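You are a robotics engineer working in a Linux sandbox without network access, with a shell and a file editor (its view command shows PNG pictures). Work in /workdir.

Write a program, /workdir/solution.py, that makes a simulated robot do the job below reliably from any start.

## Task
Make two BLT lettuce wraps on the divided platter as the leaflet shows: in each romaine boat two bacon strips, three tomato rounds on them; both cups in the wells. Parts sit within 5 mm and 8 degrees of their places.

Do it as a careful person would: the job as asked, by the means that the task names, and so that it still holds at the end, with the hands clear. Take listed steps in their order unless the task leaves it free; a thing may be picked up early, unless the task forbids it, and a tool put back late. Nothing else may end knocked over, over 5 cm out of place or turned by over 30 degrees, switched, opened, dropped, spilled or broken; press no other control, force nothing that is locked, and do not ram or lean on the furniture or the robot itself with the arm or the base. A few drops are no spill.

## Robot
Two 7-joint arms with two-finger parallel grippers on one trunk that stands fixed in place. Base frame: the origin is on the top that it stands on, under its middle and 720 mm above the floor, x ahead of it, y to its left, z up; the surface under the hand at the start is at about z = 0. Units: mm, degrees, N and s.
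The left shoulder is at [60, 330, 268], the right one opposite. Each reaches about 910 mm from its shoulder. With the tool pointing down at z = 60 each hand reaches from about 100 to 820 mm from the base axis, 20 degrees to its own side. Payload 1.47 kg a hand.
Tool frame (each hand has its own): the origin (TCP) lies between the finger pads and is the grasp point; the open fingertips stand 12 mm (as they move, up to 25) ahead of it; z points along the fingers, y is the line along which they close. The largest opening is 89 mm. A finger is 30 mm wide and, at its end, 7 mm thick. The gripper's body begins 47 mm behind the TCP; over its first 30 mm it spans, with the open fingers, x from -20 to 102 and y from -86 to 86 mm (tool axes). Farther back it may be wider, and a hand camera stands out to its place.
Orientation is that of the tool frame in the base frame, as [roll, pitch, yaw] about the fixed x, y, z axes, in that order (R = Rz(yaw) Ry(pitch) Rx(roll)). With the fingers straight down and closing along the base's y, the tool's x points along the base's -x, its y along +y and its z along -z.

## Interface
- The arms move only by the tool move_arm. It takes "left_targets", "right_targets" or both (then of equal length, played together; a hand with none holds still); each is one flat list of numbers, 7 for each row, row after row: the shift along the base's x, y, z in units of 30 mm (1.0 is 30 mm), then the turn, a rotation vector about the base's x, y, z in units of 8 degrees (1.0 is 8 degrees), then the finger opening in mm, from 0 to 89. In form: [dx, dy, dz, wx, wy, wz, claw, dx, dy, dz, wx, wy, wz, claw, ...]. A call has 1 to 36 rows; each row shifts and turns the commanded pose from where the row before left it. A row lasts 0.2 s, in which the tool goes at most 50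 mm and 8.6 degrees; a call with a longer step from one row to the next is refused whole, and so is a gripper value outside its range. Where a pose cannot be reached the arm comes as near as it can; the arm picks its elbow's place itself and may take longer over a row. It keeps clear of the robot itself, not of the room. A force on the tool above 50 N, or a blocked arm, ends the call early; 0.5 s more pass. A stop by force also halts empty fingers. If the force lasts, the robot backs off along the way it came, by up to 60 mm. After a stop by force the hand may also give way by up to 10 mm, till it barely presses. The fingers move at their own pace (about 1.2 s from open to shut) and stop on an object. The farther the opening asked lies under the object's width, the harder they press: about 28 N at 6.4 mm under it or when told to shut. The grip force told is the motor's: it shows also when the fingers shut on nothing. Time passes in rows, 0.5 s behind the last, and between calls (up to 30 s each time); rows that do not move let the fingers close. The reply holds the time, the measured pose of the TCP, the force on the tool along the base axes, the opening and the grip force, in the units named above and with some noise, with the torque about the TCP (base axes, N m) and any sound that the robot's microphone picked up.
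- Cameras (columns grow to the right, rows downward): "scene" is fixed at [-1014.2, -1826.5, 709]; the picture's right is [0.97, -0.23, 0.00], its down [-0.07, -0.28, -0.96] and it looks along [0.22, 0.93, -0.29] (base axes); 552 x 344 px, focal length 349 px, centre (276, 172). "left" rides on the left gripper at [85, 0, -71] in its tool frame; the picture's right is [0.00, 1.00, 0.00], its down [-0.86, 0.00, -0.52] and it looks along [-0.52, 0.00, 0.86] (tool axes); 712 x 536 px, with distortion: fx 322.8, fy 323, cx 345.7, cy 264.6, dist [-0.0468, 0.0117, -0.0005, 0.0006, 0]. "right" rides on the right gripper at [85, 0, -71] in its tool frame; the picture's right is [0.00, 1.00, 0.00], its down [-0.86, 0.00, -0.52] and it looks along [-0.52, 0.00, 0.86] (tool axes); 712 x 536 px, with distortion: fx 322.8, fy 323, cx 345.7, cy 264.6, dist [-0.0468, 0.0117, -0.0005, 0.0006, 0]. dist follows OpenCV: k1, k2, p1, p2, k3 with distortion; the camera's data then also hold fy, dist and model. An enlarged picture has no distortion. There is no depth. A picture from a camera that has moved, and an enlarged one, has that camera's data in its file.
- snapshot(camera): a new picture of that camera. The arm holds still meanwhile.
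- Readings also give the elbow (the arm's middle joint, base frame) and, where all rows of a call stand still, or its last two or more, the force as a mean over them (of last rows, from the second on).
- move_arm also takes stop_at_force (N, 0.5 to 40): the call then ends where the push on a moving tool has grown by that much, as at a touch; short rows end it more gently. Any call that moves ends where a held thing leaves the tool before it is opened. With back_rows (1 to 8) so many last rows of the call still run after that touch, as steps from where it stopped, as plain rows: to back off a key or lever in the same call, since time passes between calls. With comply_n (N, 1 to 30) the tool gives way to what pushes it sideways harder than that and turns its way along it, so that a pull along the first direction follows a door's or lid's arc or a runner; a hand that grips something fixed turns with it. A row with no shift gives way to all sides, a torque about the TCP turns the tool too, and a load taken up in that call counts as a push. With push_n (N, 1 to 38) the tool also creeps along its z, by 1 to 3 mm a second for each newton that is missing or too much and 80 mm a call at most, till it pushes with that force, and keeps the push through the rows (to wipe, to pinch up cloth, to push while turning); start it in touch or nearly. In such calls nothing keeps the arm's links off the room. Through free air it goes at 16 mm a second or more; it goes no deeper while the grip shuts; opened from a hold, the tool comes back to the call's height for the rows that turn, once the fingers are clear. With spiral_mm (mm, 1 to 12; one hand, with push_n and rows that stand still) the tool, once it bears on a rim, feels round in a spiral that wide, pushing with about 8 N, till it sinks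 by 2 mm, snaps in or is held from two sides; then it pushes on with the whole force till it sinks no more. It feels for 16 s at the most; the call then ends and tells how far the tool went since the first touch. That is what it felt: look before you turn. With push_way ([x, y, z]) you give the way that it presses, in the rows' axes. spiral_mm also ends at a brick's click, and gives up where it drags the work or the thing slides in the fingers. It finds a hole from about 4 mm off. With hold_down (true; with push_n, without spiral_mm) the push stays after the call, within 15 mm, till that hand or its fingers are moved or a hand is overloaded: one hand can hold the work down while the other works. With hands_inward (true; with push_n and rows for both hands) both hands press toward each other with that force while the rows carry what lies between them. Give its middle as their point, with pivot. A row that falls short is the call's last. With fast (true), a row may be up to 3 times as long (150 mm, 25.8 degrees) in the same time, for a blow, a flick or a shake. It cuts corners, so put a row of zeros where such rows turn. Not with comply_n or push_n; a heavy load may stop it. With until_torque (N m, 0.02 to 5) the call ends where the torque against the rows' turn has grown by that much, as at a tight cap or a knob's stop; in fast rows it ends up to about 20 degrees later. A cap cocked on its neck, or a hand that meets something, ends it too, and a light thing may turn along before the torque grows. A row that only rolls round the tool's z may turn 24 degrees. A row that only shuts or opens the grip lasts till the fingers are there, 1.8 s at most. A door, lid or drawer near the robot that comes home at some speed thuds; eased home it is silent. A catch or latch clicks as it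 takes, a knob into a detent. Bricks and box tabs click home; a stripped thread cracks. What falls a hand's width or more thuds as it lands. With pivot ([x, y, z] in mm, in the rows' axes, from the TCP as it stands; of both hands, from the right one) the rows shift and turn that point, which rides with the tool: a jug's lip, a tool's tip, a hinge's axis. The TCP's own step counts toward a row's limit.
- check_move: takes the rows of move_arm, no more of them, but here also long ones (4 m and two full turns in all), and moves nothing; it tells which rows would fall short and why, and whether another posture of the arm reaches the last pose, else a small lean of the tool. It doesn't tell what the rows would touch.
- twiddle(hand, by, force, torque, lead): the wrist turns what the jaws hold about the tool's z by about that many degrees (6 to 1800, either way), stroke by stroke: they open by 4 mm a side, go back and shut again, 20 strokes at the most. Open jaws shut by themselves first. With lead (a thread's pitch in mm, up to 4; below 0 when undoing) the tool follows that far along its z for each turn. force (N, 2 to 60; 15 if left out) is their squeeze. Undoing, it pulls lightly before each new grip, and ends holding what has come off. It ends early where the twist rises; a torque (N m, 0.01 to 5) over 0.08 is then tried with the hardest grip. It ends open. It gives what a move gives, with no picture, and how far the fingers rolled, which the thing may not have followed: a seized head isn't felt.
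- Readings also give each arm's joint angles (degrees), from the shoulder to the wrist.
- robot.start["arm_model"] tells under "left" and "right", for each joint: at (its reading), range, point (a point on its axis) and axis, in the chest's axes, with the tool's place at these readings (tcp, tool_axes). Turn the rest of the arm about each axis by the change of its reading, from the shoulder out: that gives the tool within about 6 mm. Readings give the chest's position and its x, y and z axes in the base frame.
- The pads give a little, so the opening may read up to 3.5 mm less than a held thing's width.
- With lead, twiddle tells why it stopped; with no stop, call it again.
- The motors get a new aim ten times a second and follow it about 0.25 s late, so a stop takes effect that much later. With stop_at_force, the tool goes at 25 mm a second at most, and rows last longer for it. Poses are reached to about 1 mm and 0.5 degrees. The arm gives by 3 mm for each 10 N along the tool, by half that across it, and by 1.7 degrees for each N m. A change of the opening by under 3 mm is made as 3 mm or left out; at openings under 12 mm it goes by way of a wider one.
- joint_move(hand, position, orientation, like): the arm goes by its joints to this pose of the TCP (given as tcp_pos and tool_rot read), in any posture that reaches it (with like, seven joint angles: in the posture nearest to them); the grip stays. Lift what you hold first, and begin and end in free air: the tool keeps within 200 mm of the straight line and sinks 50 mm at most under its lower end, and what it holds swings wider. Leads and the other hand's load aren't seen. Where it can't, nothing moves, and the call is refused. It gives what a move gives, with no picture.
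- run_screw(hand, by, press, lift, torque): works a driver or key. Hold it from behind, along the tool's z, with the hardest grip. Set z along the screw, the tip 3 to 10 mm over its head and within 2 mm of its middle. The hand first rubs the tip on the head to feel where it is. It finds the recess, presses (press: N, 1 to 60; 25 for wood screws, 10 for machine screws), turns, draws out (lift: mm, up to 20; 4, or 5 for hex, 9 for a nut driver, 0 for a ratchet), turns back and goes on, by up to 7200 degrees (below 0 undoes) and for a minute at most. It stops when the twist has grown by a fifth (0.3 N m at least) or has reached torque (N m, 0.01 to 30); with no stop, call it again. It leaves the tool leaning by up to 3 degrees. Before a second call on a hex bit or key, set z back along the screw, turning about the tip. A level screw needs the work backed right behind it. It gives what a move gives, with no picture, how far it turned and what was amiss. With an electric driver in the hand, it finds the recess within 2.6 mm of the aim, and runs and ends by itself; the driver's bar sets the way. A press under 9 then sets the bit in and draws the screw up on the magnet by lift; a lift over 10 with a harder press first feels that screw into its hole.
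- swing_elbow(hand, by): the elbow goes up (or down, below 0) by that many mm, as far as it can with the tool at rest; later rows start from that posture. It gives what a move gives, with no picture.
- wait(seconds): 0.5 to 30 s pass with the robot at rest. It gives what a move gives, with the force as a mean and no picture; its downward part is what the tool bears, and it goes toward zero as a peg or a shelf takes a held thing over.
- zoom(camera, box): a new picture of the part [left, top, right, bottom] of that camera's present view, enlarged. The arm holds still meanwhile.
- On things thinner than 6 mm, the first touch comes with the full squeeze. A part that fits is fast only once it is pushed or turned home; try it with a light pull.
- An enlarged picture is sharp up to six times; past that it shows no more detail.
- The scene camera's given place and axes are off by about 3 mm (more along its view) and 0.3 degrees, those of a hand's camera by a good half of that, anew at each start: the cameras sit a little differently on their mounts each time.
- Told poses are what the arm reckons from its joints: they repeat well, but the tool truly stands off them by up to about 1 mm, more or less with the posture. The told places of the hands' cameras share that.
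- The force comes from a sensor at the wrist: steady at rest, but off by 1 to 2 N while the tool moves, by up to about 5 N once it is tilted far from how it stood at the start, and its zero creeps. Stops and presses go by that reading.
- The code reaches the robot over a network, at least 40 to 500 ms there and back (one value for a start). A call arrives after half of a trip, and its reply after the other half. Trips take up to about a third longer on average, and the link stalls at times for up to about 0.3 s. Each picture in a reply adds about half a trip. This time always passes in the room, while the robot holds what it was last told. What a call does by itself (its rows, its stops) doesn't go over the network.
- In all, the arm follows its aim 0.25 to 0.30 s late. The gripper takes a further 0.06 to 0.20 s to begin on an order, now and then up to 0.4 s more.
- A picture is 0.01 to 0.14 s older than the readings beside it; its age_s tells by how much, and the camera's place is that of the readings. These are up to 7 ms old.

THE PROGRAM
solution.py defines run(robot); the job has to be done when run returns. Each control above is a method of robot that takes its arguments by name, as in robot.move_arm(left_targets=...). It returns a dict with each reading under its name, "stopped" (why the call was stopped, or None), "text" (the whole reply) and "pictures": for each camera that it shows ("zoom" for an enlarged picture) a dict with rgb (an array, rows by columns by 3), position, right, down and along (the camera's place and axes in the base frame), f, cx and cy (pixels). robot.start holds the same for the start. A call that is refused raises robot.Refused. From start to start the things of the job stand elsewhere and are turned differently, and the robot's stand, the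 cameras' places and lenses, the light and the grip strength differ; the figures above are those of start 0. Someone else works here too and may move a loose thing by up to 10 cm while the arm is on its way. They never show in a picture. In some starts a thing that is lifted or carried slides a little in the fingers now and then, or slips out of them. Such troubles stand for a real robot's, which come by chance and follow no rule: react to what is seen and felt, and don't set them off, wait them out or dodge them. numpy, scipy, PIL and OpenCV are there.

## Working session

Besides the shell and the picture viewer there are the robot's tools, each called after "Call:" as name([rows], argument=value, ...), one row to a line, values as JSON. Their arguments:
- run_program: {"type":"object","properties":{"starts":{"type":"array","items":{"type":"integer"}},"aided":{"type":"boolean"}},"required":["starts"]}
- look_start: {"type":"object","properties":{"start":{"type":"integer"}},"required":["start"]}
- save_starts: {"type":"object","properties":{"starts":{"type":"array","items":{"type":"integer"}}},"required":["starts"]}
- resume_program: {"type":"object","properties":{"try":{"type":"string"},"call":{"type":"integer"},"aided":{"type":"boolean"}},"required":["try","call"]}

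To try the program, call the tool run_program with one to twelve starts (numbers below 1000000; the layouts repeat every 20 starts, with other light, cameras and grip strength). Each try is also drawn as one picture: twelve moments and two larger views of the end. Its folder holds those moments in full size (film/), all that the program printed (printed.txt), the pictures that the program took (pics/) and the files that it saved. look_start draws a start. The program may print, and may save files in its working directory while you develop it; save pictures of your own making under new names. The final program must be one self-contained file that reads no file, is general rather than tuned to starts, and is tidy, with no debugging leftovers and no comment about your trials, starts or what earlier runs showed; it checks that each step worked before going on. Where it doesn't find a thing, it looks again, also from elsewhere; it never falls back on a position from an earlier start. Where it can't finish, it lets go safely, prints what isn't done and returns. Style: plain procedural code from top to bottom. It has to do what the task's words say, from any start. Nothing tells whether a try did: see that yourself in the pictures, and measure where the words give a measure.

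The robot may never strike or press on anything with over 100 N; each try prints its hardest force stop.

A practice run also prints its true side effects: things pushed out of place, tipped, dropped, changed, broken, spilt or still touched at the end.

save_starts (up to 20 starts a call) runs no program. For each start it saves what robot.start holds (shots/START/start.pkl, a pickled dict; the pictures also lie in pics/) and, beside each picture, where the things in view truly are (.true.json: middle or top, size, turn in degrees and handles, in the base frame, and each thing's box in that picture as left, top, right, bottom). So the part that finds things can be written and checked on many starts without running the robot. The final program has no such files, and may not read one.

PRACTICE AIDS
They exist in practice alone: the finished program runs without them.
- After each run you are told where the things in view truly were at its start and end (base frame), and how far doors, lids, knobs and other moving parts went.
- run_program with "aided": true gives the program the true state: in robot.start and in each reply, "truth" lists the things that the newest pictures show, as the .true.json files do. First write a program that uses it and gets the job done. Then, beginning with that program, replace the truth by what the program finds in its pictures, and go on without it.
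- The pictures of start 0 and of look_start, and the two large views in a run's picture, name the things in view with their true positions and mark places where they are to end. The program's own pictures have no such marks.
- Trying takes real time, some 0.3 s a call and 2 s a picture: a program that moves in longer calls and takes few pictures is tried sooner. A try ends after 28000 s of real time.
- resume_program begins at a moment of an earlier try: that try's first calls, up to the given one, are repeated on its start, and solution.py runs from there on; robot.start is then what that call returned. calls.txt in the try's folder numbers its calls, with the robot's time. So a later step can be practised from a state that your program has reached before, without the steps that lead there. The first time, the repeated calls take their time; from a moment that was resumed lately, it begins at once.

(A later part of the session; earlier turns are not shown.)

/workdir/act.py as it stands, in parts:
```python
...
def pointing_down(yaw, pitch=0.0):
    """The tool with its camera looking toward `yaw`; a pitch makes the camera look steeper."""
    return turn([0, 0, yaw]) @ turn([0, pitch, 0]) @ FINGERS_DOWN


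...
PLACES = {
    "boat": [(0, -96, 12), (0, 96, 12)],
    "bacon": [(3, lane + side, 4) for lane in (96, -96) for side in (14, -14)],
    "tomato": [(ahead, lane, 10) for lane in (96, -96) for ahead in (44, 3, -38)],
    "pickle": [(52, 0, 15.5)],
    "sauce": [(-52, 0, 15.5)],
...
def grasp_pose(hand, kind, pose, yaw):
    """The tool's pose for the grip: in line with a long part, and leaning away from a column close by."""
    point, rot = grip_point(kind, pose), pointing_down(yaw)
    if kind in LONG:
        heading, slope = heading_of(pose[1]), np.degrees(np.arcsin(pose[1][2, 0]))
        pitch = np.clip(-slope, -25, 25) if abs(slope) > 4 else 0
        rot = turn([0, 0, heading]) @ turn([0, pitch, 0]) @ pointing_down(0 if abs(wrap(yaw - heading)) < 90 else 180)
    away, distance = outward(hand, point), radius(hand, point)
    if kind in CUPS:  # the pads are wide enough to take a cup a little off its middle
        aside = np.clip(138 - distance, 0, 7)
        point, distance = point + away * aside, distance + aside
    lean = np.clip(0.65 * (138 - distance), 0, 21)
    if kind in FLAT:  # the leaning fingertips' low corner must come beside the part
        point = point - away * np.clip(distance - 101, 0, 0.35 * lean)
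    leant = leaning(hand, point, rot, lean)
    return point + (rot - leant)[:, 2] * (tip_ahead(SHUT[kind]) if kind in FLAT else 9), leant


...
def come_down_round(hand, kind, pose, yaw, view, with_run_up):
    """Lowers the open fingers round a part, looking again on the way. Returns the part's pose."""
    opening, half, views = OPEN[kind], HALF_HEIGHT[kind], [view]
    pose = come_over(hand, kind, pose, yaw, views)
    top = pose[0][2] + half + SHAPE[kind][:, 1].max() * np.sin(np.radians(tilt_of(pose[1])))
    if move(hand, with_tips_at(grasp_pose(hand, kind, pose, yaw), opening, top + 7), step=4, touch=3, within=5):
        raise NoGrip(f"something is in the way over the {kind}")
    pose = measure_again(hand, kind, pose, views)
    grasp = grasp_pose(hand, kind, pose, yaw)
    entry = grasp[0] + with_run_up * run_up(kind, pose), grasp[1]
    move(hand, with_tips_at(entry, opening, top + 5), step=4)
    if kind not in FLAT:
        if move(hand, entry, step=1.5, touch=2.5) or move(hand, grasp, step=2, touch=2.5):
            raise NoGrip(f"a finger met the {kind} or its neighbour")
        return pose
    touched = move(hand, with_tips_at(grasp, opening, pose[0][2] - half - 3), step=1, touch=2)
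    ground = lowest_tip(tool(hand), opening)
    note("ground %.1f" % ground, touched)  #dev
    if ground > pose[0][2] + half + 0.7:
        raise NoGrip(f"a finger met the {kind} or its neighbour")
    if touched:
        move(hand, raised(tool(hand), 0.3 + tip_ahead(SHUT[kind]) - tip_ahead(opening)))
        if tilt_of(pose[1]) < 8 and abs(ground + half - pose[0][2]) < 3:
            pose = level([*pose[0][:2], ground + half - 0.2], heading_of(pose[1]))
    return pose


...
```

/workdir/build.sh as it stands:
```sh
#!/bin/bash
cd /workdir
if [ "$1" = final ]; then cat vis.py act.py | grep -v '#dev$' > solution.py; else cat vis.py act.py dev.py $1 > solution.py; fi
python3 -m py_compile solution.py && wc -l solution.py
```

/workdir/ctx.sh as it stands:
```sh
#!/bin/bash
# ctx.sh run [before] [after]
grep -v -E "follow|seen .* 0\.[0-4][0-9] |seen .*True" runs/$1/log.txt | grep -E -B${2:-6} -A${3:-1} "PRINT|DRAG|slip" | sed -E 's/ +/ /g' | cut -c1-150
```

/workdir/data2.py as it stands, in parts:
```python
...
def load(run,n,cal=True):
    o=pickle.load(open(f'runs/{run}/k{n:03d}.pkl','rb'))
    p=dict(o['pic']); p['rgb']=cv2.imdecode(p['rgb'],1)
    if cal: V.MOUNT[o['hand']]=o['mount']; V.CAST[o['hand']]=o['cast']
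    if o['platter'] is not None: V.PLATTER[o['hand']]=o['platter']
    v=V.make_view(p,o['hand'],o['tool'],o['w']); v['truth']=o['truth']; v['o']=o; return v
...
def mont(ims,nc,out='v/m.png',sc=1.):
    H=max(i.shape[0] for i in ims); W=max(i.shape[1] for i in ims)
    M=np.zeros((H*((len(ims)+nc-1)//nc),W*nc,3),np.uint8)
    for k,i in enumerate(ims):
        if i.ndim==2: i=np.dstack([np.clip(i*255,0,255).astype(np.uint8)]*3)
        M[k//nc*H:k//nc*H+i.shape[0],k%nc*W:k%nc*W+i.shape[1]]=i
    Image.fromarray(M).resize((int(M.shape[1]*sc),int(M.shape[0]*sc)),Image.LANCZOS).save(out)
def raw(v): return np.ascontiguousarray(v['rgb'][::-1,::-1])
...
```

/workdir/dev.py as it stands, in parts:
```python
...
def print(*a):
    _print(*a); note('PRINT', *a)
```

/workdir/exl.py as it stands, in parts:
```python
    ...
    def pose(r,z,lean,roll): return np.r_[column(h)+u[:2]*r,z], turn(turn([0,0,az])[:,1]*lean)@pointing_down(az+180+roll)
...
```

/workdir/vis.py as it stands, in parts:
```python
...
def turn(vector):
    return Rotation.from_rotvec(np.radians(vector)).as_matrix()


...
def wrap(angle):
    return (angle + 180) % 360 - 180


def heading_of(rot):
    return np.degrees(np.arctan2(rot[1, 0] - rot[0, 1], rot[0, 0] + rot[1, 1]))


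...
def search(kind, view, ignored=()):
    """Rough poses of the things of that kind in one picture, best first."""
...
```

```bash
cd /workdir; for r in 264 269 270 273; do echo "== $r"; grep -E "boat" runs/050_start$r/log.txt | grep -E "grip|held|PRINT|PICK" | sed -E 's/ +/ /g' | cut -c1-110 | head -34; grep "slip felt" runs/050_start$r/log.txt | sed -E 's/ +/ /g' | head -4; done
```

```text
== 264
 40.2 #8 PICK boat [417.0 267.0 20.8] h178 t4 358.24
 64.6 #10 grip boat 76.50 78.80 4.80
 64.6 #11 held boat [55.8 0.4 15.3] [1.1 -0.6] 0.74 4.80
 72.0 #12 held boat [55.7 0.4 14.2] [9.7 0.9] 0.16 4.40
 73.6 #13 held boat [55.7 0.4 14.2] [9.8 0.9] 0.21 4.10
 73.6 #13 PRINT boat: the boat has slipped
 92.5 #14 PICK boat [335.6 -75.6 21.3] h0 t1 180.18
 113.8 #16 grip boat 76.50 78.80 5.00
 113.8 #17 held boat [57.1 0.4 14.6] [-0.9 -1.5] 0.73 5.00
 116.9 #18 held boat [57.0 0.3 19.3] [8.1 -1.7] 0.73 4.20
 120.0 #19 held boat [57.0 0.1 20.6] [9.7 -1.1] 0.80 4.60
 133.2 #22 PICK boat [354.5 377.6 20.9] h3 t1 182.85
 154.3 #24 grip boat 76.50 78.80 5.00
 154.3 #25 held boat [56.0 -0.5 14.7] [-0.6 1.1] 0.81 5.00
 159.2 #26 held boat [56.0 -0.7 16.6] [0.6 1.1] 0.83 3.90
 162.3 #27 held boat [56.0 -0.8 18.5] [4.6 1.2] 0.78 3.90
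== 269
 40.6 #8 PICK boat [369.4 248.7 21.1] h-2 t3 178.24
 61.8 #10 grip boat 76.50 78.80 6.50
 61.8 #11 held boat [55.7 0.3 14.7] [-0.4 -0.5] 0.73 6.50
 66.8 #12 held boat [55.7 0.1 16.5] [1.0 0.1] 0.77 4.70
 69.9 #13 held boat [55.7 -0.1 17.7] [-2.3 -0.5] 0.83 5.40
 82.3 #15 PICK boat [435.1 425.5 21.0] h-61 t6 118.68
 102.5 #17 grip boat 76.50 78.80 6.10
 102.5 #18 held boat [54.6 0.3 15.4] [0.6 3.9] 0.68 6.10
 108.7 #19 held boat [54.6 0.3 15.4] [0.6 3.9] 0.00 0.00
 110.3 #20 held boat [54.6 0.3 15.4] [0.6 3.9] 0.00 0.00
 111.9 #20 PRINT boat: the boat has slipped
 116.7 #22 PICK boat [403.8 296.9 20.8] h-34 t0 145.68
 138.3 #24 grip boat 76.50 78.40 4.80
 138.3 #25 held boat [57.0 -0.4 13.7] [2.2 -1.0] 0.75 4.80
 142.9 #26 held boat [57.0 -0.5 16.5] [-0.8 -1.1] 0.80 4.60
 146.0 #27 held boat [56.9 -0.6 17.2] [-1.4 -1.1] 0.83 4.50
 107.0 #18 slip felt [329.0 253.7 93.9] 75.60 0.00
 647.5 #107 slip felt [260.9 -406.4 72.3] 37.90 1.00
== 270
 40.3 #8 PICK boat [380.9 231.0 21.0] h1 t2 180.89
 61.3 #10 grip boat 76.50 79.10 4.30
 61.3 #11 held boat [55.9 0.3 15.7] [-0.1 -1.9] 0.74 4.30
 66.3 #12 held boat [55.9 0.1 18.4] [2.0 -1.3] 0.81 4.10
 69.3 #13 held boat [55.9 -0.2 19.6] [2.8 -0.7] 0.85 4.30
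 81.8 #15 PICK boat [399.4 405.6 20.7] h170 t7 169.64
 100.2 #17 grip boat 76.50 77.70 3.20
 100.2 #18 held boat [-56.9 0.9 16.1] [-10.4 2.9] 0.80 3.20
 108.5 #19 held boat [-56.9 0.9 16.1] [-10.4 2.9] 0.00 0.10
 110.0 #20 held boat [-56.9 0.9 15.8] [-10.3 2.3] 0.08 0.00
 111.6 #20 PRINT boat: the boat has slipped
 121.4 #22 PICK boat [399.3 407.4 21.1] h175 t10 174.80
 143.7 #24 grip boat 76.50 76.60 0.00
 147.4 #24 grip boat 75.60 75.90 0.10
 151.1 #24 grip boat 74.70 74.90 0.10
 154.9 #24 grip boat 73.80 73.80 0.10
 158.6 #24 grip boat 72.90 72.80 0.10
 158.6 #24 PRINT boat: the fingers have no proper hold on the boat
 177.0 #26 PICK boat [398.9 414.4 21.0] h177 t8 177.02
 195.9 #28 grip boat 76.50 76.60 0.00
 199.6 #28 grip boat 75.60 75.90 0.00
 203.3 #28 grip boat 74.70 74.90 0.10
 207.0 #28 grip boat 73.80 73.80 0.00
 210.7 #28 grip boat 72.90 72.80 0.10
 210.7 #28 PRINT boat: the fingers have no proper hold on the boat
 265.5 #33 PICK boat [386.1 421.1 21.0] h167 t6 167.13
 284.0 #35 grip boat 76.50 78.40 3.10
 284.0 #36 held boat [-55.4 0.2 17.2] [-7.9 3.3] 0.80 3.10
 291.8 #37 held boat [-55.4 0.2 17.2] [-7.9 3.3] 0.00 0.00
 293.4 #38 held boat [-55.4 0.2 16.6] [-7.8 1.7] 0.07 0.00
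 294.9 #38 PRINT boat: the boat has slipped
 304.2 #40 PICK boat [371.6 397.5 21.1] h146 t1 146.33
 325.6 #42 grip boat 76.20 79.10 4.50
 325.6 #43 held boat [-55.0 0.1 15.9] [-0.5 2.5] 0.77 4.50
 101.6 #18 slip felt [454.1 397.3 46.0] 75.90 0.10
 287.9 #36 slip felt [401.2 338.5 92.6] 76.60 0.00
== 273
 40.2 #8 PICK boat [385.2 240.0 20.9] h-1 t3 179.31
 43.4 #9 PRINT boat: the boat isn't where it was seen
 50.1 #11 PICK boat [367.1 176.7 21.1] h2 t1 181.89
 67.7 #13 grip boat 76.50 78.90 6.60
 67.7 #14 held boat [54.9 0.4 15.1] [0.0 -1.9] 0.75 6.60
 72.4 #15 held boat [54.9 0.1 18.0] [2.3 -1.2] 0.83 5.20
 75.4 #16 held boat [54.9 0.1 18.6] [2.8 -1.3] 0.84 5.70
 88.4 #19 PICK boat [299.8 416.5 20.7] h-168 t5 -167.88
 109.6 #21 grip boat 76.50 78.00 4.40
 109.6 #22 held boat [-56.1 1.3 12.2] [-9.2 -2.0] 0.83 4.40
 118.1 #23 held boat [-56.1 1.3 12.2] [-9.2 -2.0] 0.00 0.10
 119.7 #24 held boat [-56.1 1.3 12.2] [-9.2 -2.0] 0.00 0.20
 121.2 #24 PRINT boat: the boat has slipped
 130.1 #26 PICK boat [298.6 415.8 21.0] h-168 t8 -167.93
 152.0 #28 grip boat 76.50 78.00 3.60
 152.0 #29 held boat [-56.0 1.1 12.4] [-11.4 -1.1] 0.85 3.60
 159.7 #30 held boat [-56.1 0.9 13.9] [-11.4 -1.0] 0.82 3.90
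 162.7 #31 held boat [-56.2 0.7 14.6] [-11.4 -1.1] 0.86 3.00
 113.1 #22 slip felt [345.0 390.7 92.7] 75.70 0.00
```

```bash
cd /workdir && echo == 275; ./ctx.sh 050_start275 5 0 | head -24; echo == 273; ./ctx.sh 050_start273 8 0 | tail -n 10; for k in boat bacon tomato; do echo $k; for r in 046 050; do grep -h "grip $k" runs/${r}_*/log.txt | awk '{print $5,$7}' | python3 -c "
import sys,numpy as np
a=np.loadtxt(sys.stdin); f=a[a[:,0]==a[:,0].max(),1]; print(len(a),len(f),np.percentile(f,[0,10,25,50,90,100]).round(1))"; done; done
```

```text
== 275
 349.8 #61 ground 14.4 True
 358.1 #61 grip tomato 37.60 38.00 0.60
 358.1 #62 held tomato [0.3 0.5 27.5] [-0.4 0.8] 1.00 0.60
 364.1 #63 held tomato [0.3 0.5 27.5] [-0.4 0.8] 0.00 0.10
 365.7 #64 held tomato [0.3 0.5 27.5] [-0.4 0.8] 0.00 0.00
 367.2 #64 PRINT tomato: the tomato has slipped
--
 424.0 #76 ground 14.9 True
 432.1 #76 grip tomato 37.60 38.00 0.40
 432.1 #77 held tomato [0.3 0.6 28.6] [0.2 -0.6] 1.00 0.40
 438.2 #78 held tomato [0.3 0.6 28.6] [0.2 -0.6] 0.00 0.10
 439.8 #79 held tomato [0.3 0.6 28.6] [0.2 -0.6] 0.00 0.10
 441.2 #79 PRINT tomato: the tomato has slipped
--
 524.6 #96 seen tomato [205.0 -281.1 12.1] h-0 t17 1.00 False
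 524.6 #96 PICK tomato [238.6 -361.7 12.0] h-0 t3 180
 526.1 #96 posture right True [82 -50 -53 135 -38 83 47]
 533.2 #97 measured tomato [240.0 -361.0 14.1] h-9 t2 1.00
 535.9 #98 measured tomato [240.1 -361.0 14.4] h-13 t2 0.00
 535.9 #98 PRINT tomato: the tomato isn't where it was seen
== 273
--
 385.9 #71 measured tomato [306.6 -263.1 12.4] h1 t2 1.00
 388.5 #72 measured tomato [306.0 -262.6 12.0] h3 t3 0.99
 392.3 #72 ground 14.8 True
 400.3 #72 grip tomato 37.60 38.10 0.00
 407.5 #72 grip tomato 36.70 36.70 0.10
 414.7 #72 grip tomato 35.80 36.00 0.10
 421.9 #72 grip tomato 34.90 34.90 0.00
 428.8 #72 grip tomato 34.00 34.00 0.10
 428.8 #72 PRINT tomato: the fingers have no proper hold on the tomato
boat
23 23 [3.1 3.8 4.2 4.8 6.3 6.6]
40 31 [ 0.   3.1  4.4  4.9  6.1 20.3]
bacon
40 40 [0.5 1.1 1.3 2.1 2.9 3.1]
48 48 [0.5 1.1 1.4 1.8 2.5 2.7]
tomato
87 86 [0.1 0.4 0.6 0.9 1.5 2. ]
108 99 [0.  0.3 0.4 0.7 1.1 1.4]
```

```bash
cd /workdir && cat > t6.py <<'EOF'
import glob,re,numpy as np
rows=[];B=[]
for f in sorted(glob.glob('runs/027_*/log.txt')+glob.glob('runs/03[0-6]_*/log.txt')+glob.glob('runs/04[6-9]_*/log.txt')+glob.glob('runs/05*/log.txt')):
    for blk in open(f).read().split(' PICK ')[1:]:
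        kind=blk.split()[0]; inj='INJECT' in blk
        pr=re.search(r'PRINT (\w+: .*)',blk); out='ok' if not pr else ('inj' if inj else pr.group(1).split(': ')[1][-18:])
        ms=re.findall(r'measured \w+ \[(.*?)\] h\S+ t(\d+)',blk)
        if kind=='tomato':
            g=re.search(r'ground (\S+) (\w+)',blk)
            if g and ms:
                p=np.array(ms[-1][0].split(),float); rows.append((f[5:8]+f[14:17],float(g.group(1)),p,int(ms[-1][1]),out,blk.split('\n')[0].split()[-1]))
        if kind=='boat':
            h=re.search(r'held boat \[(.*?)\] \[(\S+) (\S+)\] (\S+) (\S+)',blk); g=re.search(r'grip boat \S+ \S+ (\S+)',blk)
            if g: B.append((f[5:8]+f[14:17],abs(float(h.group(2))) if h else -1,int(ms[-1][1]),float(g.group(1)),out))
print(len(rows),np.percentile([r[1] for r in rows],[5,50,90,95]))
for r in rows:
    if r[1]>10.5 and r[2][2]<16 and r[0][:3] not in('047','048'): print(r[0],r[1],r[2].round(),r[3],r[5],r[4])
from collections import Counter
print('level',Counter(b[4] for b in B if 0<=b[1]<4.5))
print('rolled',Counter(b[4] for b in B if b[1]>=4.5 or b[1]<0))
print([b for b in B if (b[1]>=4.5 or b[1]<0) and b[0][:3] not in('047','048','049')])
EOF
python3 t6.py; cat > t4.py <<'EOF'
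from data2 import *
mont([raw(load(r,k)) for r,k in (('050_start275',61),('050_start275',62),('050_start273',72),('050_start270',24),('050_start270',18),('050_start264',12))],3,sc=0.66)
EOF
python3 t4.py
```

```text
500 [8.    8.3   8.5   8.705]
050273 14.8 [ 306. -263.   12.] 3 110 hold on the tomato
050275 14.4 [ 308. -371.   12.] 1 250 tomato has slipped
050275 14.9 [ 308. -371.   11.] 0 250 tomato has slipped
level Counter({'ok': 124, 'inj': 23, 'e boat has slipped': 6, 'etween the fingers': 4})
rolled Counter({'ok': 10, 'r hold on the boat': 9, 'inj': 5, 't sit in its place': 3, 'e boat has slipped': 3, 'etween the fingers': 1})
[('027200', 6.0, 7, 5.4, 'ok'), ('027203', 8.9, 8, 5.7, 't sit in its place'), ('027210', 11.0, 10, 3.6, 'etween the fingers'), ('027214', -1, 6, 0.1, 'r hold on the boat'), ('027214', -1, 8, 0.1, 'r hold on the boat'), ('027214', -1, 9, 0.3, 'r hold on the boat'), ('027214', -1, 8, 0.1, 'r hold on the boat'), ('027214', -1, 7, 0.0, 'r hold on the boat'), ('027214', -1, 8, 0.3, 'r hold on the boat'), ('027214', -1, 6, 0.0, 'r hold on the boat'), ('030201', 5.9, 6, 4.5, 'ok'), ('030208', 9.7, 8, 3.0, 'ok'), ('046221', 8.2, 8, 4.6, 'ok'), ('046228', 9.6, 8, 3.8, 't sit in its place'), ('046233', 8.7, 8, 4.0, 'ok'), ('046237', 6.0, 6, 5.5, 'ok'), ('050268', 9.2, 8, 20.3, 't sit in its place'), ('050270', 10.4, 9, 3.2, 'e boat has slipped'), ('050270', -1, 12, 0.0, 'r hold on the boat'), ('050270', -1, 7, 0.0, 'r hold on the boat'), ('050270', 7.9, 8, 3.1, 'e boat has slipped'), ('050273', 9.2, 8, 4.4, 'e boat has slipped'), ('050273', 11.4, 10, 3.6, 'ok')]
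```

View /workdir/v/m.png

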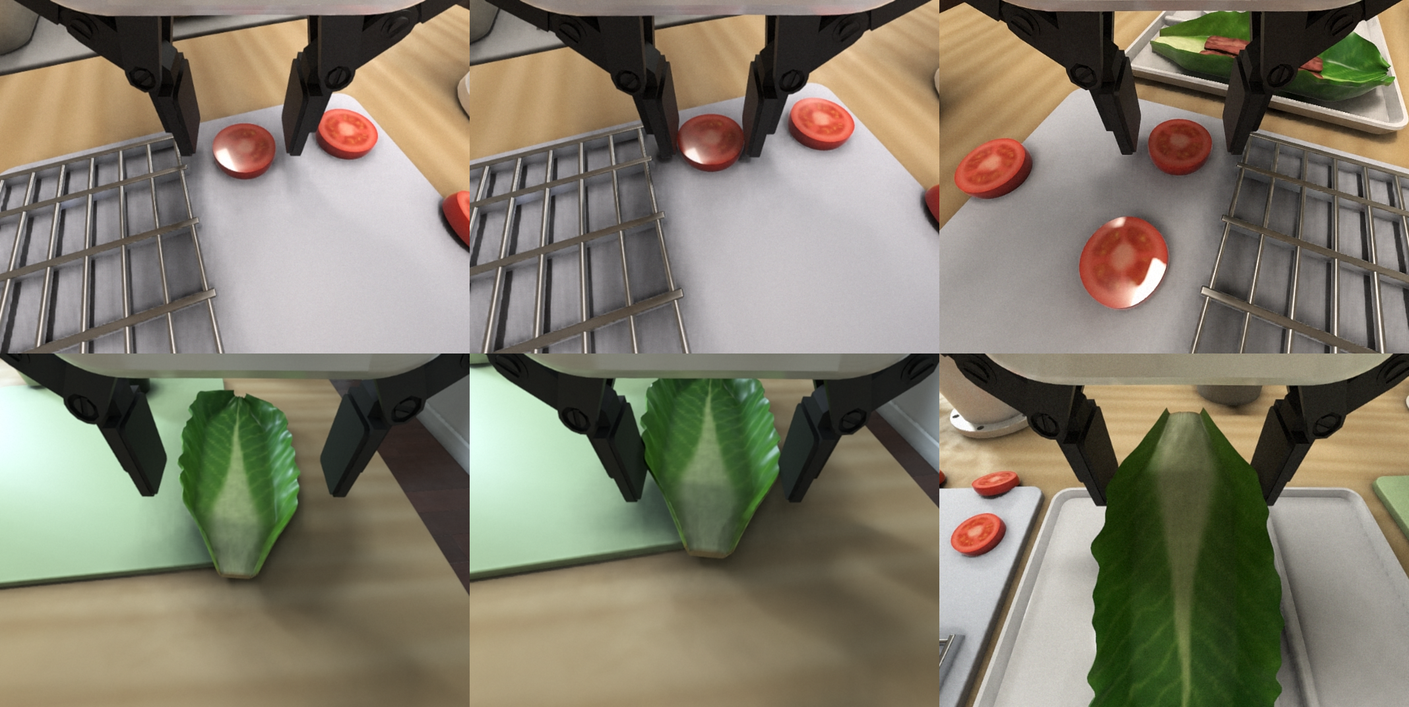

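```bash
cd /workdir && python3 - <<'EOF'
s=open('act.py').read()
def rep(a,b,n=1):
    global s
    assert s.count(a)==n,(a,s.count(a))
    s=s.replace(a,b)
rep('''        heading, slope = heading_of(pose[1]), np.degrees(np.arcsin(pose[1][2, 0]))
        pitch = np.clip(-slope, -25, 25) if abs(slope) > 4 else 0
        rot = turn([0, 0, heading]) @ turn([0, pitch, 0]) @ pointing_down(0 if abs(wrap(yaw - heading)) < 90 else 180)
''','''        heading, slopes = heading_of(pose[1]), np.degrees(np.arcsin(pose[1][2, :2]))
        along, across = np.clip(slopes, [-25, -14], [25, 14]) * (abs(slopes) > 4)
        tipped = turn([across if kind == "boat" else 0, -along, 0])  # a boat may hang over the board's edge
        rot = turn([0, 0, heading]) @ tipped @ pointing_down(0 if abs(wrap(yaw - heading)) < 90 else 180)
''')
rep('''    if ground > pose[0][2] + half + 0.7:
''','''    if ground > pose[0][2] + (2.7 if kind == "bacon" else 1.5):
''')
open('act.py','w').write(s)
EOF
cat > boats.py <<'EOF'


for _k in ("bacon", "tomato", "pickle", "sauce"): PLACES[_k] = []
EOF
./build.sh boats.py
```

```text
1289 solution.py
```

Call:
run_program(starts=[270,273,268,261,263,277,280,290], aided=true)

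```text
start 270: the program ran to its end; ended at 125 s after 78 calls; force stops 0; side effects: none; picture: runs/051_start270/film.png
truly, at the start (base frame, mm): romaine boat middle [398.0, 406.0, 20.0], turned 80.0 degrees; crisp bacon strip middle [370.0, -331.0, 18.0], turned -6.0 degrees; crisp bacon strip middle [431.0, -337.0, 18.0], turned -6.0 degrees; roma tomato round middle [314.0, -286.0, 12.0], turned -96.0 degrees; roma tomato round middle [307.0, -358.0, 12.0], turned -96.0 degrees; roma tomato round middle [299.0, -430.0, 12.0], turned -96.0 degrees; romaine boat middle [380.0, 230.0, 21.0], turned -89.0 degrees; crisp bacon strip middle [355.0, -470.0, 18.0], turned -6.0 degrees; crisp bacon strip middle [416.0, -477.0, 18.0], turned -6.0 degrees; roma tomato round middle [219.0, -477.0, 12.0], turned -167.0 degrees; roma tomato round middle [244.0, -298.0, 12.0], turned -117.0 degrees; roma tomato round middle [244.0, -406.0, 12.0], turned -82.0 degrees; special sauce cup middle [245.0, 289.0, 25.0], turned -89.0 degrees; pickle cup middle [202.0, 168.0, 22.0], turned -143.0 degrees; green prep board middle [347.0, 258.0, 4.0], turned -89.0 degrees; divided platter middle [335.0, -50.0, 7.0], turned -90.0 degrees
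truly, at the end (base frame, mm): romaine boat middle [336.0, 46.0, 19.0], turned -90.0 degrees; crisp bacon strip middle [370.0, -331.0, 18.0], turned -6.0 degrees; crisp bacon strip middle [431.0, -337.0, 18.0], turned -6.0 degrees; roma tomato round middle [314.0, -286.0, 12.0], turned -96.0 degrees; roma tomato round middle [307.0, -358.0, 12.0], turned -96.0 degrees; roma tomato round middle [299.0, -430.0, 12.0], turned -96.0 degrees; romaine boat middle [335.0, -146.0, 19.0], turned -90.0 degrees; crisp bacon strip middle [355.0, -470.0, 18.0], turned -6.0 degrees; crisp bacon strip middle [416.0, -477.0, 18.0], turned -6.0 degrees; roma tomato round middle [219.0, -477.0, 12.0], turned -167.0 degrees; roma tomato round middle [244.0, -298.0, 12.0], turned -117.0 degrees; roma tomato round middle [244.0, -406.0, 12.0], turned -82.0 degrees; special sauce cup middle [245.0, 289.0, 25.0], turned -89.0 degrees; pickle cup middle [202.0, 168.0, 22.0], turned -143.0 degrees; divided platter middle [335.0, -50.0, 7.0], turned -90.0 degrees; lettuce wrap leaflet middle [609.0, -57.0, 133.0], turned -92.0 degrees

start 273: the program ran to its end; ended at 129 s after 77 calls; force stops 0; side effects: none; picture: runs/051_start273/film.png
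truly, at the start (base frame, mm): romaine boat middle [301.0, 417.0, 20.0], turned 104.0 degrees; crisp bacon strip middle [365.0, -300.0, 18.0], turned 0.0 degrees; crisp bacon strip middle [427.0, -299.0, 18.0], turned 0.0 degrees; roma tomato round middle [305.0, -262.0, 12.0], turned -90.0 degrees; roma tomato round middle [305.0, -334.0, 12.0], turned -90.0 degrees; roma tomato round middle [242.0, -478.0, 12.0], turned 31.0 degrees; romaine boat middle [386.0, 240.0, 21.0], turned -91.0 degrees; crisp bacon strip middle [366.0, -440.0, 18.0], turned 0.0 degrees; crisp bacon strip middle [428.0, -439.0, 18.0], turned 0.0 degrees; roma tomato round middle [306.0, -478.0, 12.0], turned -90.0 degrees; roma tomato round middle [304.0, -412.0, 12.0], turned 166.0 degrees; roma tomato round middle [207.0, -315.0, 12.0], turned -46.0 degrees; special sauce cup middle [253.0, 302.0, 25.0], turned -91.0 degrees; pickle cup middle [236.0, 202.0, 25.0], turned 127.0 degrees; green prep board middle [354.0, 268.0, 4.0], turned -91.0 degrees; divided platter middle [335.0, -50.0, 7.0], turned -90.0 degrees
truly, at the end (base frame, mm): romaine boat middle [335.0, 45.0, 19.0], turned -90.0 degrees; crisp bacon strip middle [365.0, -300.0, 18.0], turned 0.0 degrees; crisp bacon strip middle [427.0, -299.0, 18.0], turned 0.0 degrees; roma tomato round middle [305.0, -262.0, 12.0], turned -90.0 degrees; roma tomato round middle [305.0, -334.0, 12.0], turned -90.0 degrees; roma tomato round middle [242.0, -478.0, 12.0], turned 31.0 degrees; romaine boat middle [334.0, -147.0, 19.0], turned -90.0 degrees; crisp bacon strip middle [366.0, -440.0, 18.0], turned 0.0 degrees; crisp bacon strip middle [428.0, -439.0, 18.0], turned 0.0 degrees; roma tomato round middle [306.0, -478.0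, 12.0], turned -90.0 degrees; roma tomato round middle [304.0, -412.0, 12.0], turned 166.0 degrees; roma tomato round middle [207.0, -315.0, 12.0], turned -46.0 degrees; special sauce cup middle [253.0, 302.0, 25.0], turned -91.0 degrees; pickle cup middle [236.0, 202.0, 25.0], turned 127.0 degrees; divided platter middle [335.0, -50.0, 7.0], turned -90.0 degrees; lettuce wrap leaflet middle [600.0, -139.0, 133.0], turned -91.0 degrees

start 268: the program ran to its end; ended at 130 s after 79 calls; force stops 0; side effects: none; picture: runs/051_start268/film.png
truly, at the start (base frame, mm): romaine boat middle [426.0, 424.0, 18.0], turned 91.0 degrees; crisp bacon strip middle [357.0, -312.0, 18.0], turned -10.0 degrees; crisp bacon strip middle [418.0, -323.0, 18.0], turned -10.0 degrees; roma tomato round middle [305.0, -264.0, 12.0], turned -100.0 degrees; roma tomato round middle [292.0, -335.0, 12.0], turned -100.0 degrees; roma tomato round middle [206.0, -459.0, 12.0], turned 169.0 degrees; romaine boat middle [382.0, 237.0, 21.0], turned -90.0 degrees; crisp bacon strip middle [333.0, -450.0, 18.0], turned -10.0 degrees; crisp bacon strip middle [394.0, -460.0, 18.0], turned -10.0 degrees; roma tomato round middle [267.0, -477.0, 12.0], turned -100.0 degrees; roma tomato round middle [229.0, -273.0, 12.0], turned 73.0 degrees; roma tomato round middle [253.0, -396.0, 12.0], turned 116.0 degrees; special sauce cup middle [248.0, 298.0, 25.0], turned -90.0 degrees; pickle cup middle [251.0, 144.0, 25.0], turned -106.0 degrees; green prep board middle [350.0, 265.0, 4.0], turned -90.0 degrees; lettuce wrap leaflet middle [591.0, -164.0, 133.0], turned -91.0 degrees
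truly, at the end (base frame, mm): romaine boat middle [333.0, 45.0, 19.0], turned -90.0 degrees; crisp bacon strip middle [357.0, -312.0, 18.0], turned -10.0 degrees; crisp bacon strip middle [418.0, -323.0, 18.0], turned -10.0 degrees; roma tomato round middle [305.0, -264.0, 12.0], turned -100.0 degrees; roma tomato round middle [292.0, -335.0, 12.0], turned -100.0 degrees; roma tomato round middle [206.0, -459.0, 12.0], turned 169.0 degrees; romaine boat middle [336.0, -147.0, 19.0], turned -91.0 degrees; crisp bacon strip middle [333.0, -450.0, 18.0], turned -10.0 degrees; crisp bacon strip middle [394.0, -460.0, 18.0], turned -10.0 degrees; roma tomato round middle [267.0, -477.0, 12.0], turned -100.0 degrees; roma tomato round middle [229.0, -273.0, 12.0], turned 73.0 degrees; roma tomato round middle [253.0, -396.0, 12.0], turned 116.0 degrees; special sauce cup middle [248.0, 298.0, 25.0], turned -90.0 degrees; pickle cup middle [251.0, 144.0, 25.0], turned -106.0 degrees; divided platter middle [335.0, -50.0, 7.0], turned -90.0 degrees; lettuce wrap leaflet middle [591.0, -164.0, 133.0], turned -91.0 degrees

start 261: the program ran to its end; ended at 136 s after 78 calls; force stops 0; side effects: none; picture: runs/051_start261/film.png
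truly, at the start (base frame, mm): romaine boat middle [392.0, 418.0, 20.0], turned 107.0 degrees; crisp bacon strip middle [327.0, -295.0, 18.0], turned 0.0 degrees; crisp bacon strip middle [389.0, -295.0, 18.0], turned 0.0 degrees; roma tomato round middle [263.0, -384.0, 12.0], turned 127.0 degrees; roma tomato round middle [260.0, -456.0, 12.0], turned 145.0 degrees; romaine boat middle [388.0, 229.0, 21.0], turned 95.0 degrees; crisp bacon strip middle [327.0, -435.0, 18.0], turned 0.0 degrees; crisp bacon strip middle [389.0, -435.0, 18.0], turned 0.0 degrees; roma tomato round middle [194.0, -477.0, 12.0], turned 155.0 degrees; roma tomato round middle [164.0, -365.0, 11.0], turned 115.0 degrees; lettuce wrap leaflet middle [555.0, -50.0, 133.0], turned -90.0 degrees; green prep board middle [300.0, 265.0, 4.0], turned -90.0 degrees; divided platter middle [285.0, -50.0, 7.0], turned -90.0 degrees; bacon rack board middle [295.0, -365.0, 8.0], turned -90.0 degrees
truly, at the end (base frame, mm): romaine boat middle [284.0, 45.0, 19.0], turned -90.0 degrees; crisp bacon strip middle [327.0, -295.0, 18.0], turned 0.0 degrees; crisp bacon strip middle [389.0, -295.0, 18.0], turned 0.0 degrees; roma tomato round middle [234.0, -235.0, 12.0], turned 95.0 degrees; roma tomato round middle [263.0, -384.0, 12.0], turned 127.0 degrees; roma tomato round middle [260.0, -456.0, 12.0], turned 145.0 degrees; romaine boat middle [285.0, -147.0, 19.0], turned -90.0 degrees; crisp bacon strip middle [327.0, -435.0, 18.0], turned 0.0 degrees; crisp bacon strip middle [389.0, -435.0, 18.0], turned 0.0 degrees; roma tomato round middle [194.0, -477.0, 12.0], turned 155.0 degrees; roma tomato round middle [199.0, -293.0, 12.0], turned -90.0 degrees; roma tomato round middle [164.0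, -365.0, 11.0], turned 115.0 degrees; special sauce cup middle [198.0, 298.0, 25.0], turned -90.0 degrees; pickle cup middle [158.0, 203.0, 23.0], turned -178.0 degrees; divided platter middle [285.0, -50.0, 7.0], turned -90.0 degrees; lettuce wrap leaflet middle [555.0, -50.0, 133.0], turned -90.0 degrees

start 263: the program ran to its end; ended at 132 s after 82 calls; force stops 0; side effects: none; picture: runs/051_start263/film.png
truly, at the start (base frame, mm): romaine boat middle [360.0, 418.0, 19.0], turned 74.0 degrees; crisp bacon strip middle [377.0, -295.0, 18.0], turned 0.0 degrees; crisp bacon strip middle [439.0, -295.0, 18.0], turned 0.0 degrees; roma tomato round middle [319.0, -271.0, 12.0], turned 171.0 degrees; roma tomato round middle [248.0, -317.0, 12.0], turned 71.0 degrees; roma tomato round middle [317.0, -401.0, 12.0], turned -90.0 degrees; romaine boat middle [384.0, 235.0, 21.0], turned -90.0 degrees; crisp bacon strip middle [377.0, -435.0, 18.0], turned 0.0 degrees; crisp bacon strip middle [439.0, -435.0, 18.0], turned 0.0 degrees; roma tomato round middle [317.0, -473.0, 12.0], turned -90.0 degrees; roma tomato round middle [219.0, -239.0, 12.0], turned 159.0 degrees; roma tomato round middle [241.0, -452.0, 12.0], turned -41.0 degrees; special sauce cup middle [251.0, 297.0, 25.0], turned -90.0 degrees; pickle cup middle [224.0, 176.0, 25.0], turned 149.0 degrees; lettuce wrap leaflet middle [605.0, -50.0, 133.0], turned -90.0 degrees; divided platter middle [335.0, -50.0, 7.0], turned -90.0 degrees
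truly, at the end (base frame, mm): romaine boat middle [334.0, 44.0, 19.0], turned -91.0 degrees; crisp bacon strip middle [377.0, -295.0, 18.0], turned 0.0 degrees; crisp bacon strip middle [439.0, -295.0, 18.0], turned 0.0 degrees; roma tomato round middle [319.0, -271.0, 12.0], turned 171.0 degrees; roma tomato round middle [248.0, -317.0, 12.0], turned 71.0 degrees; roma tomato round middle [317.0, -401.0, 12.0], turned -90.0 degrees; romaine boat middle [334.0, -146.0, 19.0], turned -90.0 degrees; crisp bacon strip middle [377.0, -435.0, 18.0], turned 0.0 degrees; crisp bacon strip middle [439.0, -435.0, 18.0], turned 0.0 degrees; roma tomato round middle [317.0, -473.0, 12.0], turned -90.0 degrees; roma tomato round middle [219.0, -239.0, 12.0], turned 159.0 degrees; roma tomato round middle [241.0, -452.0, 12.0], turned -41.0 degrees; special sauce cup middle [251.0, 297.0, 25.0], turned -90.0 degrees; pickle cup middle [224.0, 176.0, 25.0], turned 149.0 degrees; divided platter middle [335.0, -50.0, 7.0], turned -90.0 degrees; lettuce wrap leaflet middle [605.0, -50.0, 133.0], turned -90.0 degrees

start 277: the program ran to its end; ended at 197 s after 103 calls; force stops 0; side effects: none; picture: runs/051_start277/film.png
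truly, at the start (base frame, mm): romaine boat middle [395.0, 360.0, 20.0], turned 121.0 degrees; crisp bacon strip middle [327.0, -345.0, 18.0], turned 0.0 degrees; crisp bacon strip middle [389.0, -345.0, 18.0], turned 0.0 degrees; roma tomato round middle [172.0, -514.0, 12.0], turned -106.0 degrees; roma tomato round middle [269.0, -415.0, 12.0], turned -27.0 degrees; romaine boat middle [332.0, 180.0, 21.0], turned -89.0 degrees; crisp bacon strip middle [327.0, -485.0, 18.0], turned 0.0 degrees; crisp bacon strip middle [389.0, -485.0, 18.0], turned 0.0 degrees; roma tomato round middle [242.0, -529.0, 12.0], turned 20.0 degrees; roma tomato round middle [258.0, -341.0, 12.0], turned -90.0 degrees; special sauce cup middle [179.0, 192.0, 25.0], turned -117.0 degrees; pickle cup middle [199.0, 114.0, 25.0], turned -89.0 degrees; lettuce wrap leaflet middle [560.0, -148.0, 133.0], turned -91.0 degrees; green prep board middle [300.0, 208.0, 4.0], turned -89.0 degrees; divided platter middle [285.0, -100.0, 7.0], turned -90.0 degrees; bacon rack board middle [295.0, -415.0, 8.0], turned -90.0 degrees
truly, at the end (base frame, mm): romaine boat middle [288.0, -4.0, 19.0], turned -90.0 degrees; crisp bacon strip middle [327.0, -345.0, 18.0], turned 0.0 degrees; crisp bacon strip middle [389.0, -345.0, 18.0], turned 0.0 degrees; roma tomato round middle [203.0, -286.0, 12.0], turned 10.0 degrees; roma tomato round middle [172.0, -514.0, 12.0], turned -106.0 degrees; roma tomato round middle [269.0, -415.0, 12.0], turned -27.0 degrees; romaine boat middle [286.0, -197.0, 19.0], turned -90.0 degrees; crisp bacon strip middle [327.0, -485.0, 18.0], turned 0.0 degrees; crisp bacon strip middle [389.0, -485.0, 18.0], turned 0.0 degrees; roma tomato round middle [242.0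, -529.0, 12.0], turned 20.0 degrees; roma tomato round middle [258.0, -341.0, 12.0], turned -90.0 degrees; roma tomato round middle [193.0, -361.0, 12.0], turned 65.0 degrees; special sauce cup middle [179.0, 192.0, 25.0], turned -117.0 degrees; pickle cup middle [293.0, 124.0, 25.0], turned -75.0 degrees; divided platter middle [285.0, -100.0, 7.0], turned -90.0 degrees; bacon rack board middle [295.0, -415.0, 8.0], turned -90.0 degrees
boat: the boat has slipped

start 280: the program ran to its end; ended at 128 s after 78 calls; force stops 0; side effects: none; picture: runs/051_start280/film.png
truly, at the start (base frame, mm): romaine boat middle [350.0, 370.0, 20.0], turned -1.0 degrees; crisp bacon strip middle [320.0, -347.0, 18.0], turned -1.0 degrees; crisp bacon strip middle [382.0, -348.0, 18.0], turned -1.0 degrees; roma tomato round middle [196.0, -389.0, 12.0], turned 50.0 degrees; roma tomato round middle [260.0, -380.0, 12.0], turned -91.0 degrees; roma tomato round middle [258.0, -452.0, 12.0], turned -91.0 degrees; romaine boat middle [326.0, 189.0, 21.0], turned -91.0 degrees; crisp bacon strip middle [317.0, -487.0, 18.0], turned -1.0 degrees; crisp bacon strip middle [379.0, -488.0, 18.0], turned -1.0 degrees; roma tomato round middle [177.0, -463.0, 12.0], turned -76.0 degrees; roma tomato round middle [192.0, -301.0, 12.0], turned 27.0 degrees; roma tomato round middle [165.0, -527.0, 12.0], turned 79.0 degrees; special sauce cup middle [192.0, 252.0, 25.0], turned -91.0 degrees; pickle cup middle [255.0, 99.0, 25.0], turned 89.0 degrees; green prep board middle [294.0, 218.0, 4.0], turned -91.0 degrees; lettuce wrap leaflet middle [562.0, -72.0, 133.0], turned -91.0 degrees
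truly, at the end (base frame, mm): romaine boat middle [285.0, -6.0, 19.0], turned -91.0 degrees; crisp bacon strip middle [320.0, -347.0, 18.0], turned -1.0 degrees; crisp bacon strip middle [382.0, -348.0, 18.0], turned -1.0 degrees; roma tomato round middle [196.0, -389.0, 12.0], turned 50.0 degrees; roma tomato round middle [260.0, -380.0, 12.0], turned -91.0 degrees; roma tomato round middle [258.0, -452.0, 12.0], turned -91.0 degrees; romaine boat middle [285.0, -197.0, 19.0], turned -91.0 degrees; crisp bacon strip middle [317.0, -487.0, 18.0], turned -1.0 degrees; crisp bacon strip middle [379.0, -488.0, 18.0], turned -1.0 degrees; roma tomato round middle [177.0, -463.0, 12.0], turned -76.0 degrees; roma tomato round middle [192.0, -301.0, 12.0], turned 27.0 degrees; roma tomato round middle [165.0, -527.0, 12.0], turned 79.0 degrees; special sauce cup middle [192.0, 252.0, 25.0], turned -91.0 degrees; pickle cup middle [255.0, 99.0, 25.0], turned 89.0 degrees; divided platter middle [285.0, -100.0, 7.0], turned -90.0 degrees; bacon rack board middle [287.0, -416.0, 8.0], turned -91.0 degrees

start 290: the program ran to its end; ended at 143 s after 78 calls; force stops 0; side effects: none; picture: runs/051_start290/film.png
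truly, at the start (base frame, mm): romaine boat middle [398.0, 406.0, 20.0], turned 80.0 degrees; crisp bacon strip middle [370.0, -331.0, 18.0], turned -6.0 degrees; crisp bacon strip middle [431.0, -338.0, 18.0], turned -6.0 degrees; roma tomato round middle [314.0, -286.0, 12.0], turned -96.0 degrees; roma tomato round middle [306.0, -358.0, 12.0], turned -96.0 degrees; roma tomato round middle [299.0, -430.0, 12.0], turned -96.0 degrees; romaine boat middle [380.0, 230.0, 21.0], turned -89.0 degrees; crisp bacon strip middle [354.0, -470.0, 18.0], turned -6.0 degrees; crisp bacon strip middle [416.0, -477.0, 18.0], turned -6.0 degrees; roma tomato round middle [219.0, -477.0, 12.0], turned -167.0 degrees; roma tomato round middle [244.0, -298.0, 12.0], turned -117.0 degrees; roma tomato round middle [244.0, -407.0, 12.0], turned -82.0 degrees; pickle cup middle [202.0, 168.0, 22.0], turned -143.0 degrees; green prep board middle [347.0, 258.0, 4.0], turned -89.0 degrees; divided platter middle [335.0, -50.0, 7.0], turned -90.0 degrees; lettuce wrap leaflet middle [609.0, -57.0, 133.0], turned -92.0 degrees
truly, at the end (base frame, mm): romaine boat middle [335.0, 46.0, 19.0], turned -90.0 degrees; crisp bacon strip middle [370.0, -331.0, 18.0], turned -6.0 degrees; crisp bacon strip middle [431.0, -338.0, 18.0], turned -6.0 degrees; roma tomato round middle [314.0, -286.0, 12.0], turned -96.0 degrees; roma tomato round middle [306.0, -358.0, 12.0], turned -96.0 degrees; roma tomato round middle [299.0, -430.0, 12.0], turned -96.0 degrees; romaine boat middle [335.0, -148.0, 19.0], turned -91.0 degrees; crisp bacon strip middle [354.0, -470.0, 18.0], turned -6.0 degrees; crisp bacon strip middle [416.0, -477.0, 18.0], turned -6.0 degrees; roma tomato round middle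 [219.0, -477.0, 12.0], turned -167.0 degrees; roma tomato round middle [244.0, -298.0, 12.0], turned -117.0 degrees; roma tomato round middle [244.0, -407.0, 12.0], turned -82.0 degrees; special sauce cup middle [245.0, 289.0, 25.0], turned -89.0 degrees; pickle cup middle [202.0, 168.0, 22.0], turned -143.0 degrees; divided platter middle [335.0, -50.0, 7.0], turned -90.0 degrees; lettuce wrap leaflet middle [609.0, -57.0, 133.0], turned -92.0 degrees
```

```bash
cd /workdir && for r in 270 273 268 261 263 280 290; do echo -n "$r: "; grep -E "held boat" runs/051_start$r/log.txt | awk '{printf "%s %s f%s; ", $8,$9,$11}'; echo; done; grep -v -E "follow|seen|platter" runs/051_start277/log.txt | sed -E 's/ +/ /g' | cut -c1-125 | sed -n 3,32p
```

```text
270: [-0.2 -1.9] f5.00; [2.0 -1.8] f4.10; [3.3 -1.3] f3.90; [-1.1 3.5] f4.50; [-1.1 6.9] f3.50; [-1.1 7.3] f3.40; 
273: [0.3 -5.1] f6.70; [2.5 -4.3] f5.70; [3.1 -3.6] f5.60; [-0.3 -2.6] f5.80; [-0.3 -1.3] f4.40; [-0.4 2.5] f4.80; 
268: [-1.0 -0.4] f5.40; [0.9 -0.2] f4.50; [2.0 0.3] f4.40; [-0.1 0.1] f5.20; [-0.4 3.2] f5.00; [-0.9 4.4] f4.60; 
261: [-0.5 -0.6] f5.40; [1.1 0.2] f4.70; [2.2 1.0] f4.10; [-0.6 -3.1] f4.60; [-1.0 -1.2] f4.20; [-1.4 0.3] f4.40; 
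263: [0.4 1.4] f5.30; [-2.1 0.9] f5.30; [-2.4 0.2] f4.30; [-0.7 2.8] f4.20; [-0.4 2.1] f4.50; [-0.2 2.7] f4.20; 
280: [-0.2 2.0] f3.80; [-2.4 -2.5] f3.20; [-2.5 -2.8] f3.40; [-1.9 0.3] f2.90; [0.6 0.4] f2.50; [-0.1 -0.1] f2.50; 
290: [0.1 -1.7] f5.60; [2.1 -1.1] f4.70; [2.7 -1.0] f4.30; [-0.3 2.6] f4.40; [0.1 6.8] f3.80; [0.2 7.8] f4.10; 
 45.0 #8 PICK boat [333.5 180.8 20.9] h1 t2 181.21
 49.2 #9 measured boat [333.9 180.8 21.8] h1 t4 0.88 | err [1.9 0.8 0.8] t0
 51.8 #10 measured boat [333.7 180.8 21.5] h1 t2 0.87 | err [1.7 0.8 0.5] t0
 66.4 #10 grip boat 76.50 78.80 5.80
 66.4 #11 held boat [56.3 0.2 15.0] [-0.5 -3.3] 0.69 5.80 | err [2.7 -0.1 0.3] t0
 72.4 #12 held boat [56.2 0.0 18.0] [1.6 -2.6] 0.79 4.60 | err [2.0 0.4 -2.2] t2
 76.2 #13 held boat [56.2 -0.1 18.5] [2.9 -2.2] 0.86 4.80 | err [1.0 0.6 -3.4] t0
 80.4 #13 down False [0.5 -0.2 -1.3] [-0.2 -0.3 -0.1] [76 32 -4 108 -0 42 74]
 86.3 #14 placed boat (0, -96, 12) [0.3 -0.7 -0.0] 0.30 1.24 0.87 | err [0.0 0.1 -0.0] t0 TRUE [1.0 -1.0 0.0] y-90
 91.0 #15 PICK boat [397.1 359.6 20.7] h-149 t5 -148.67
 95.6 #16 measured boat [397.0 359.7 19.8] h-148 t6 0.88 | err [2.0 -0.3 -0.2] t7
 98.7 #17 measured boat [396.8 359.6 19.9] h-148 t6 0.88 | err [1.8 -0.4 -0.1] t7
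 117.8 #17 grip boat 76.50 78.80 3.90
 117.8 #18 held boat [-57.0 0.6 10.8] [-0.9 -3.5] 0.83 3.90 | err [0.8 -1.2 -0.2] t8
 122.8 #18 slip felt [398.3 319.3 92.7] 76.00 0.00
 127.9 #19 held boat [-57.0 0.6 10.8] [-0.9 -3.5] 0.00 0.10 | err [0.7 262.0 59.1] t0
 130.0 #20 held boat [-57.0 0.6 10.8] [-0.9 -3.5] 0.00 0.10 | err [0.8 262.6 95.3] t0
 132.1 #20 PRINT boat: the boat has slipped
 142.1 #22 PICK boat [361.2 342.9 21.1] h-172 t2 -171.97
 145.3 #22 posture left False [74 -54 -54 135 -40 85 39]
 150.4 #23 measured boat [361.4 342.8 22.1] h-172 t1 0.88 | err [2.4 -0.2 1.1] t0
 153.1 #24 measured boat [361.4 342.8 22.2] h-172 t1 0.87 | err [2.4 -0.2 1.2] t0
 167.5 #24 grip boat 76.50 78.50 4.90
 167.5 #25 held boat [-56.5 0.4 16.4] [0.6 2.2] 0.72 4.90 | err [1.4 -0.6 1.0] t0
 176.1 #26 held boat [-57.1 0.5 18.0] [0.6 6.9] 0.80 4.30 | err [-1.4 0.4 -0.2] t2
 180.0 #27 held boat [-57.5 0.6 19.1] [0.5 6.7] 0.83 4.20 | err [-0.3 0.1 -1.5] t6
 184.3 #27 down True [0.5 -0.2 -1.0] [-0.3 -0.2 0.3] [57 5 7 150 -17 24 -101]
 194.2 #28 placed boat (0, 96, 12) [1.6 0.4 -0.0] -0.26 2.02 0.86 | err [-0.3 0.2 -0.1] t0 TRUE [3.0 0.0 0.0] y-90
 196.2 #29 placed boat (0, -96, 12) [1.2 -0.1 -0.0] 0.65 1.02 0.86 | err [0.9 0.7 -0.0] t0 TRUE [1.0 -1.0 0.0] y-90
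 196.2 #29 placed boat (0, 96, 12) [2.5 0.1 -0.1] -1.08 1.90 0.76 | err [0.6 -0.1 -0.1] t0 TRUE [3.0 0.0 0.0] y-90
```

```bash
cd /workdir && cp act.py act_v8.py && cp vis.py vis_v8.py && ./build.sh final && grep -c -E "note\(|keep\(|truth|INJ|open\(|#dev" solution.py; awk 'length>120' solution.py | wc -l; tail -n 20 solution.py; md5sum solution.py; cp solution.py final_v8.py
```

```text
1235 solution.py
0
0
        hand, idle_hand = ("right", "left") if kind in FLAT else ("left", "right")
        park(idle_hand)
        if not fill_place(hand, kind) or not open_places(kind):
            check_platter(hand)


def run(robot):
    ROBOT.update(robot=robot, reply=robot.start, left=89, right=89, slip=None)
    for _ in range(3):
        try:
            make_wraps()
            break
        except Setback as setback:
            print(f"breaking off: {setback}")
            for hand in SIDE:
                set_fingers(hand, 89)
                lift_clear(hand, 200)
    for kind in PLACES:
        if open_places(kind):
            print(f"not done: {len(open_places(kind))} of {len(PLACES[kind])} places for {kind}")
a687b5a106e712bdfef9b62891e36c84  solution.py
```

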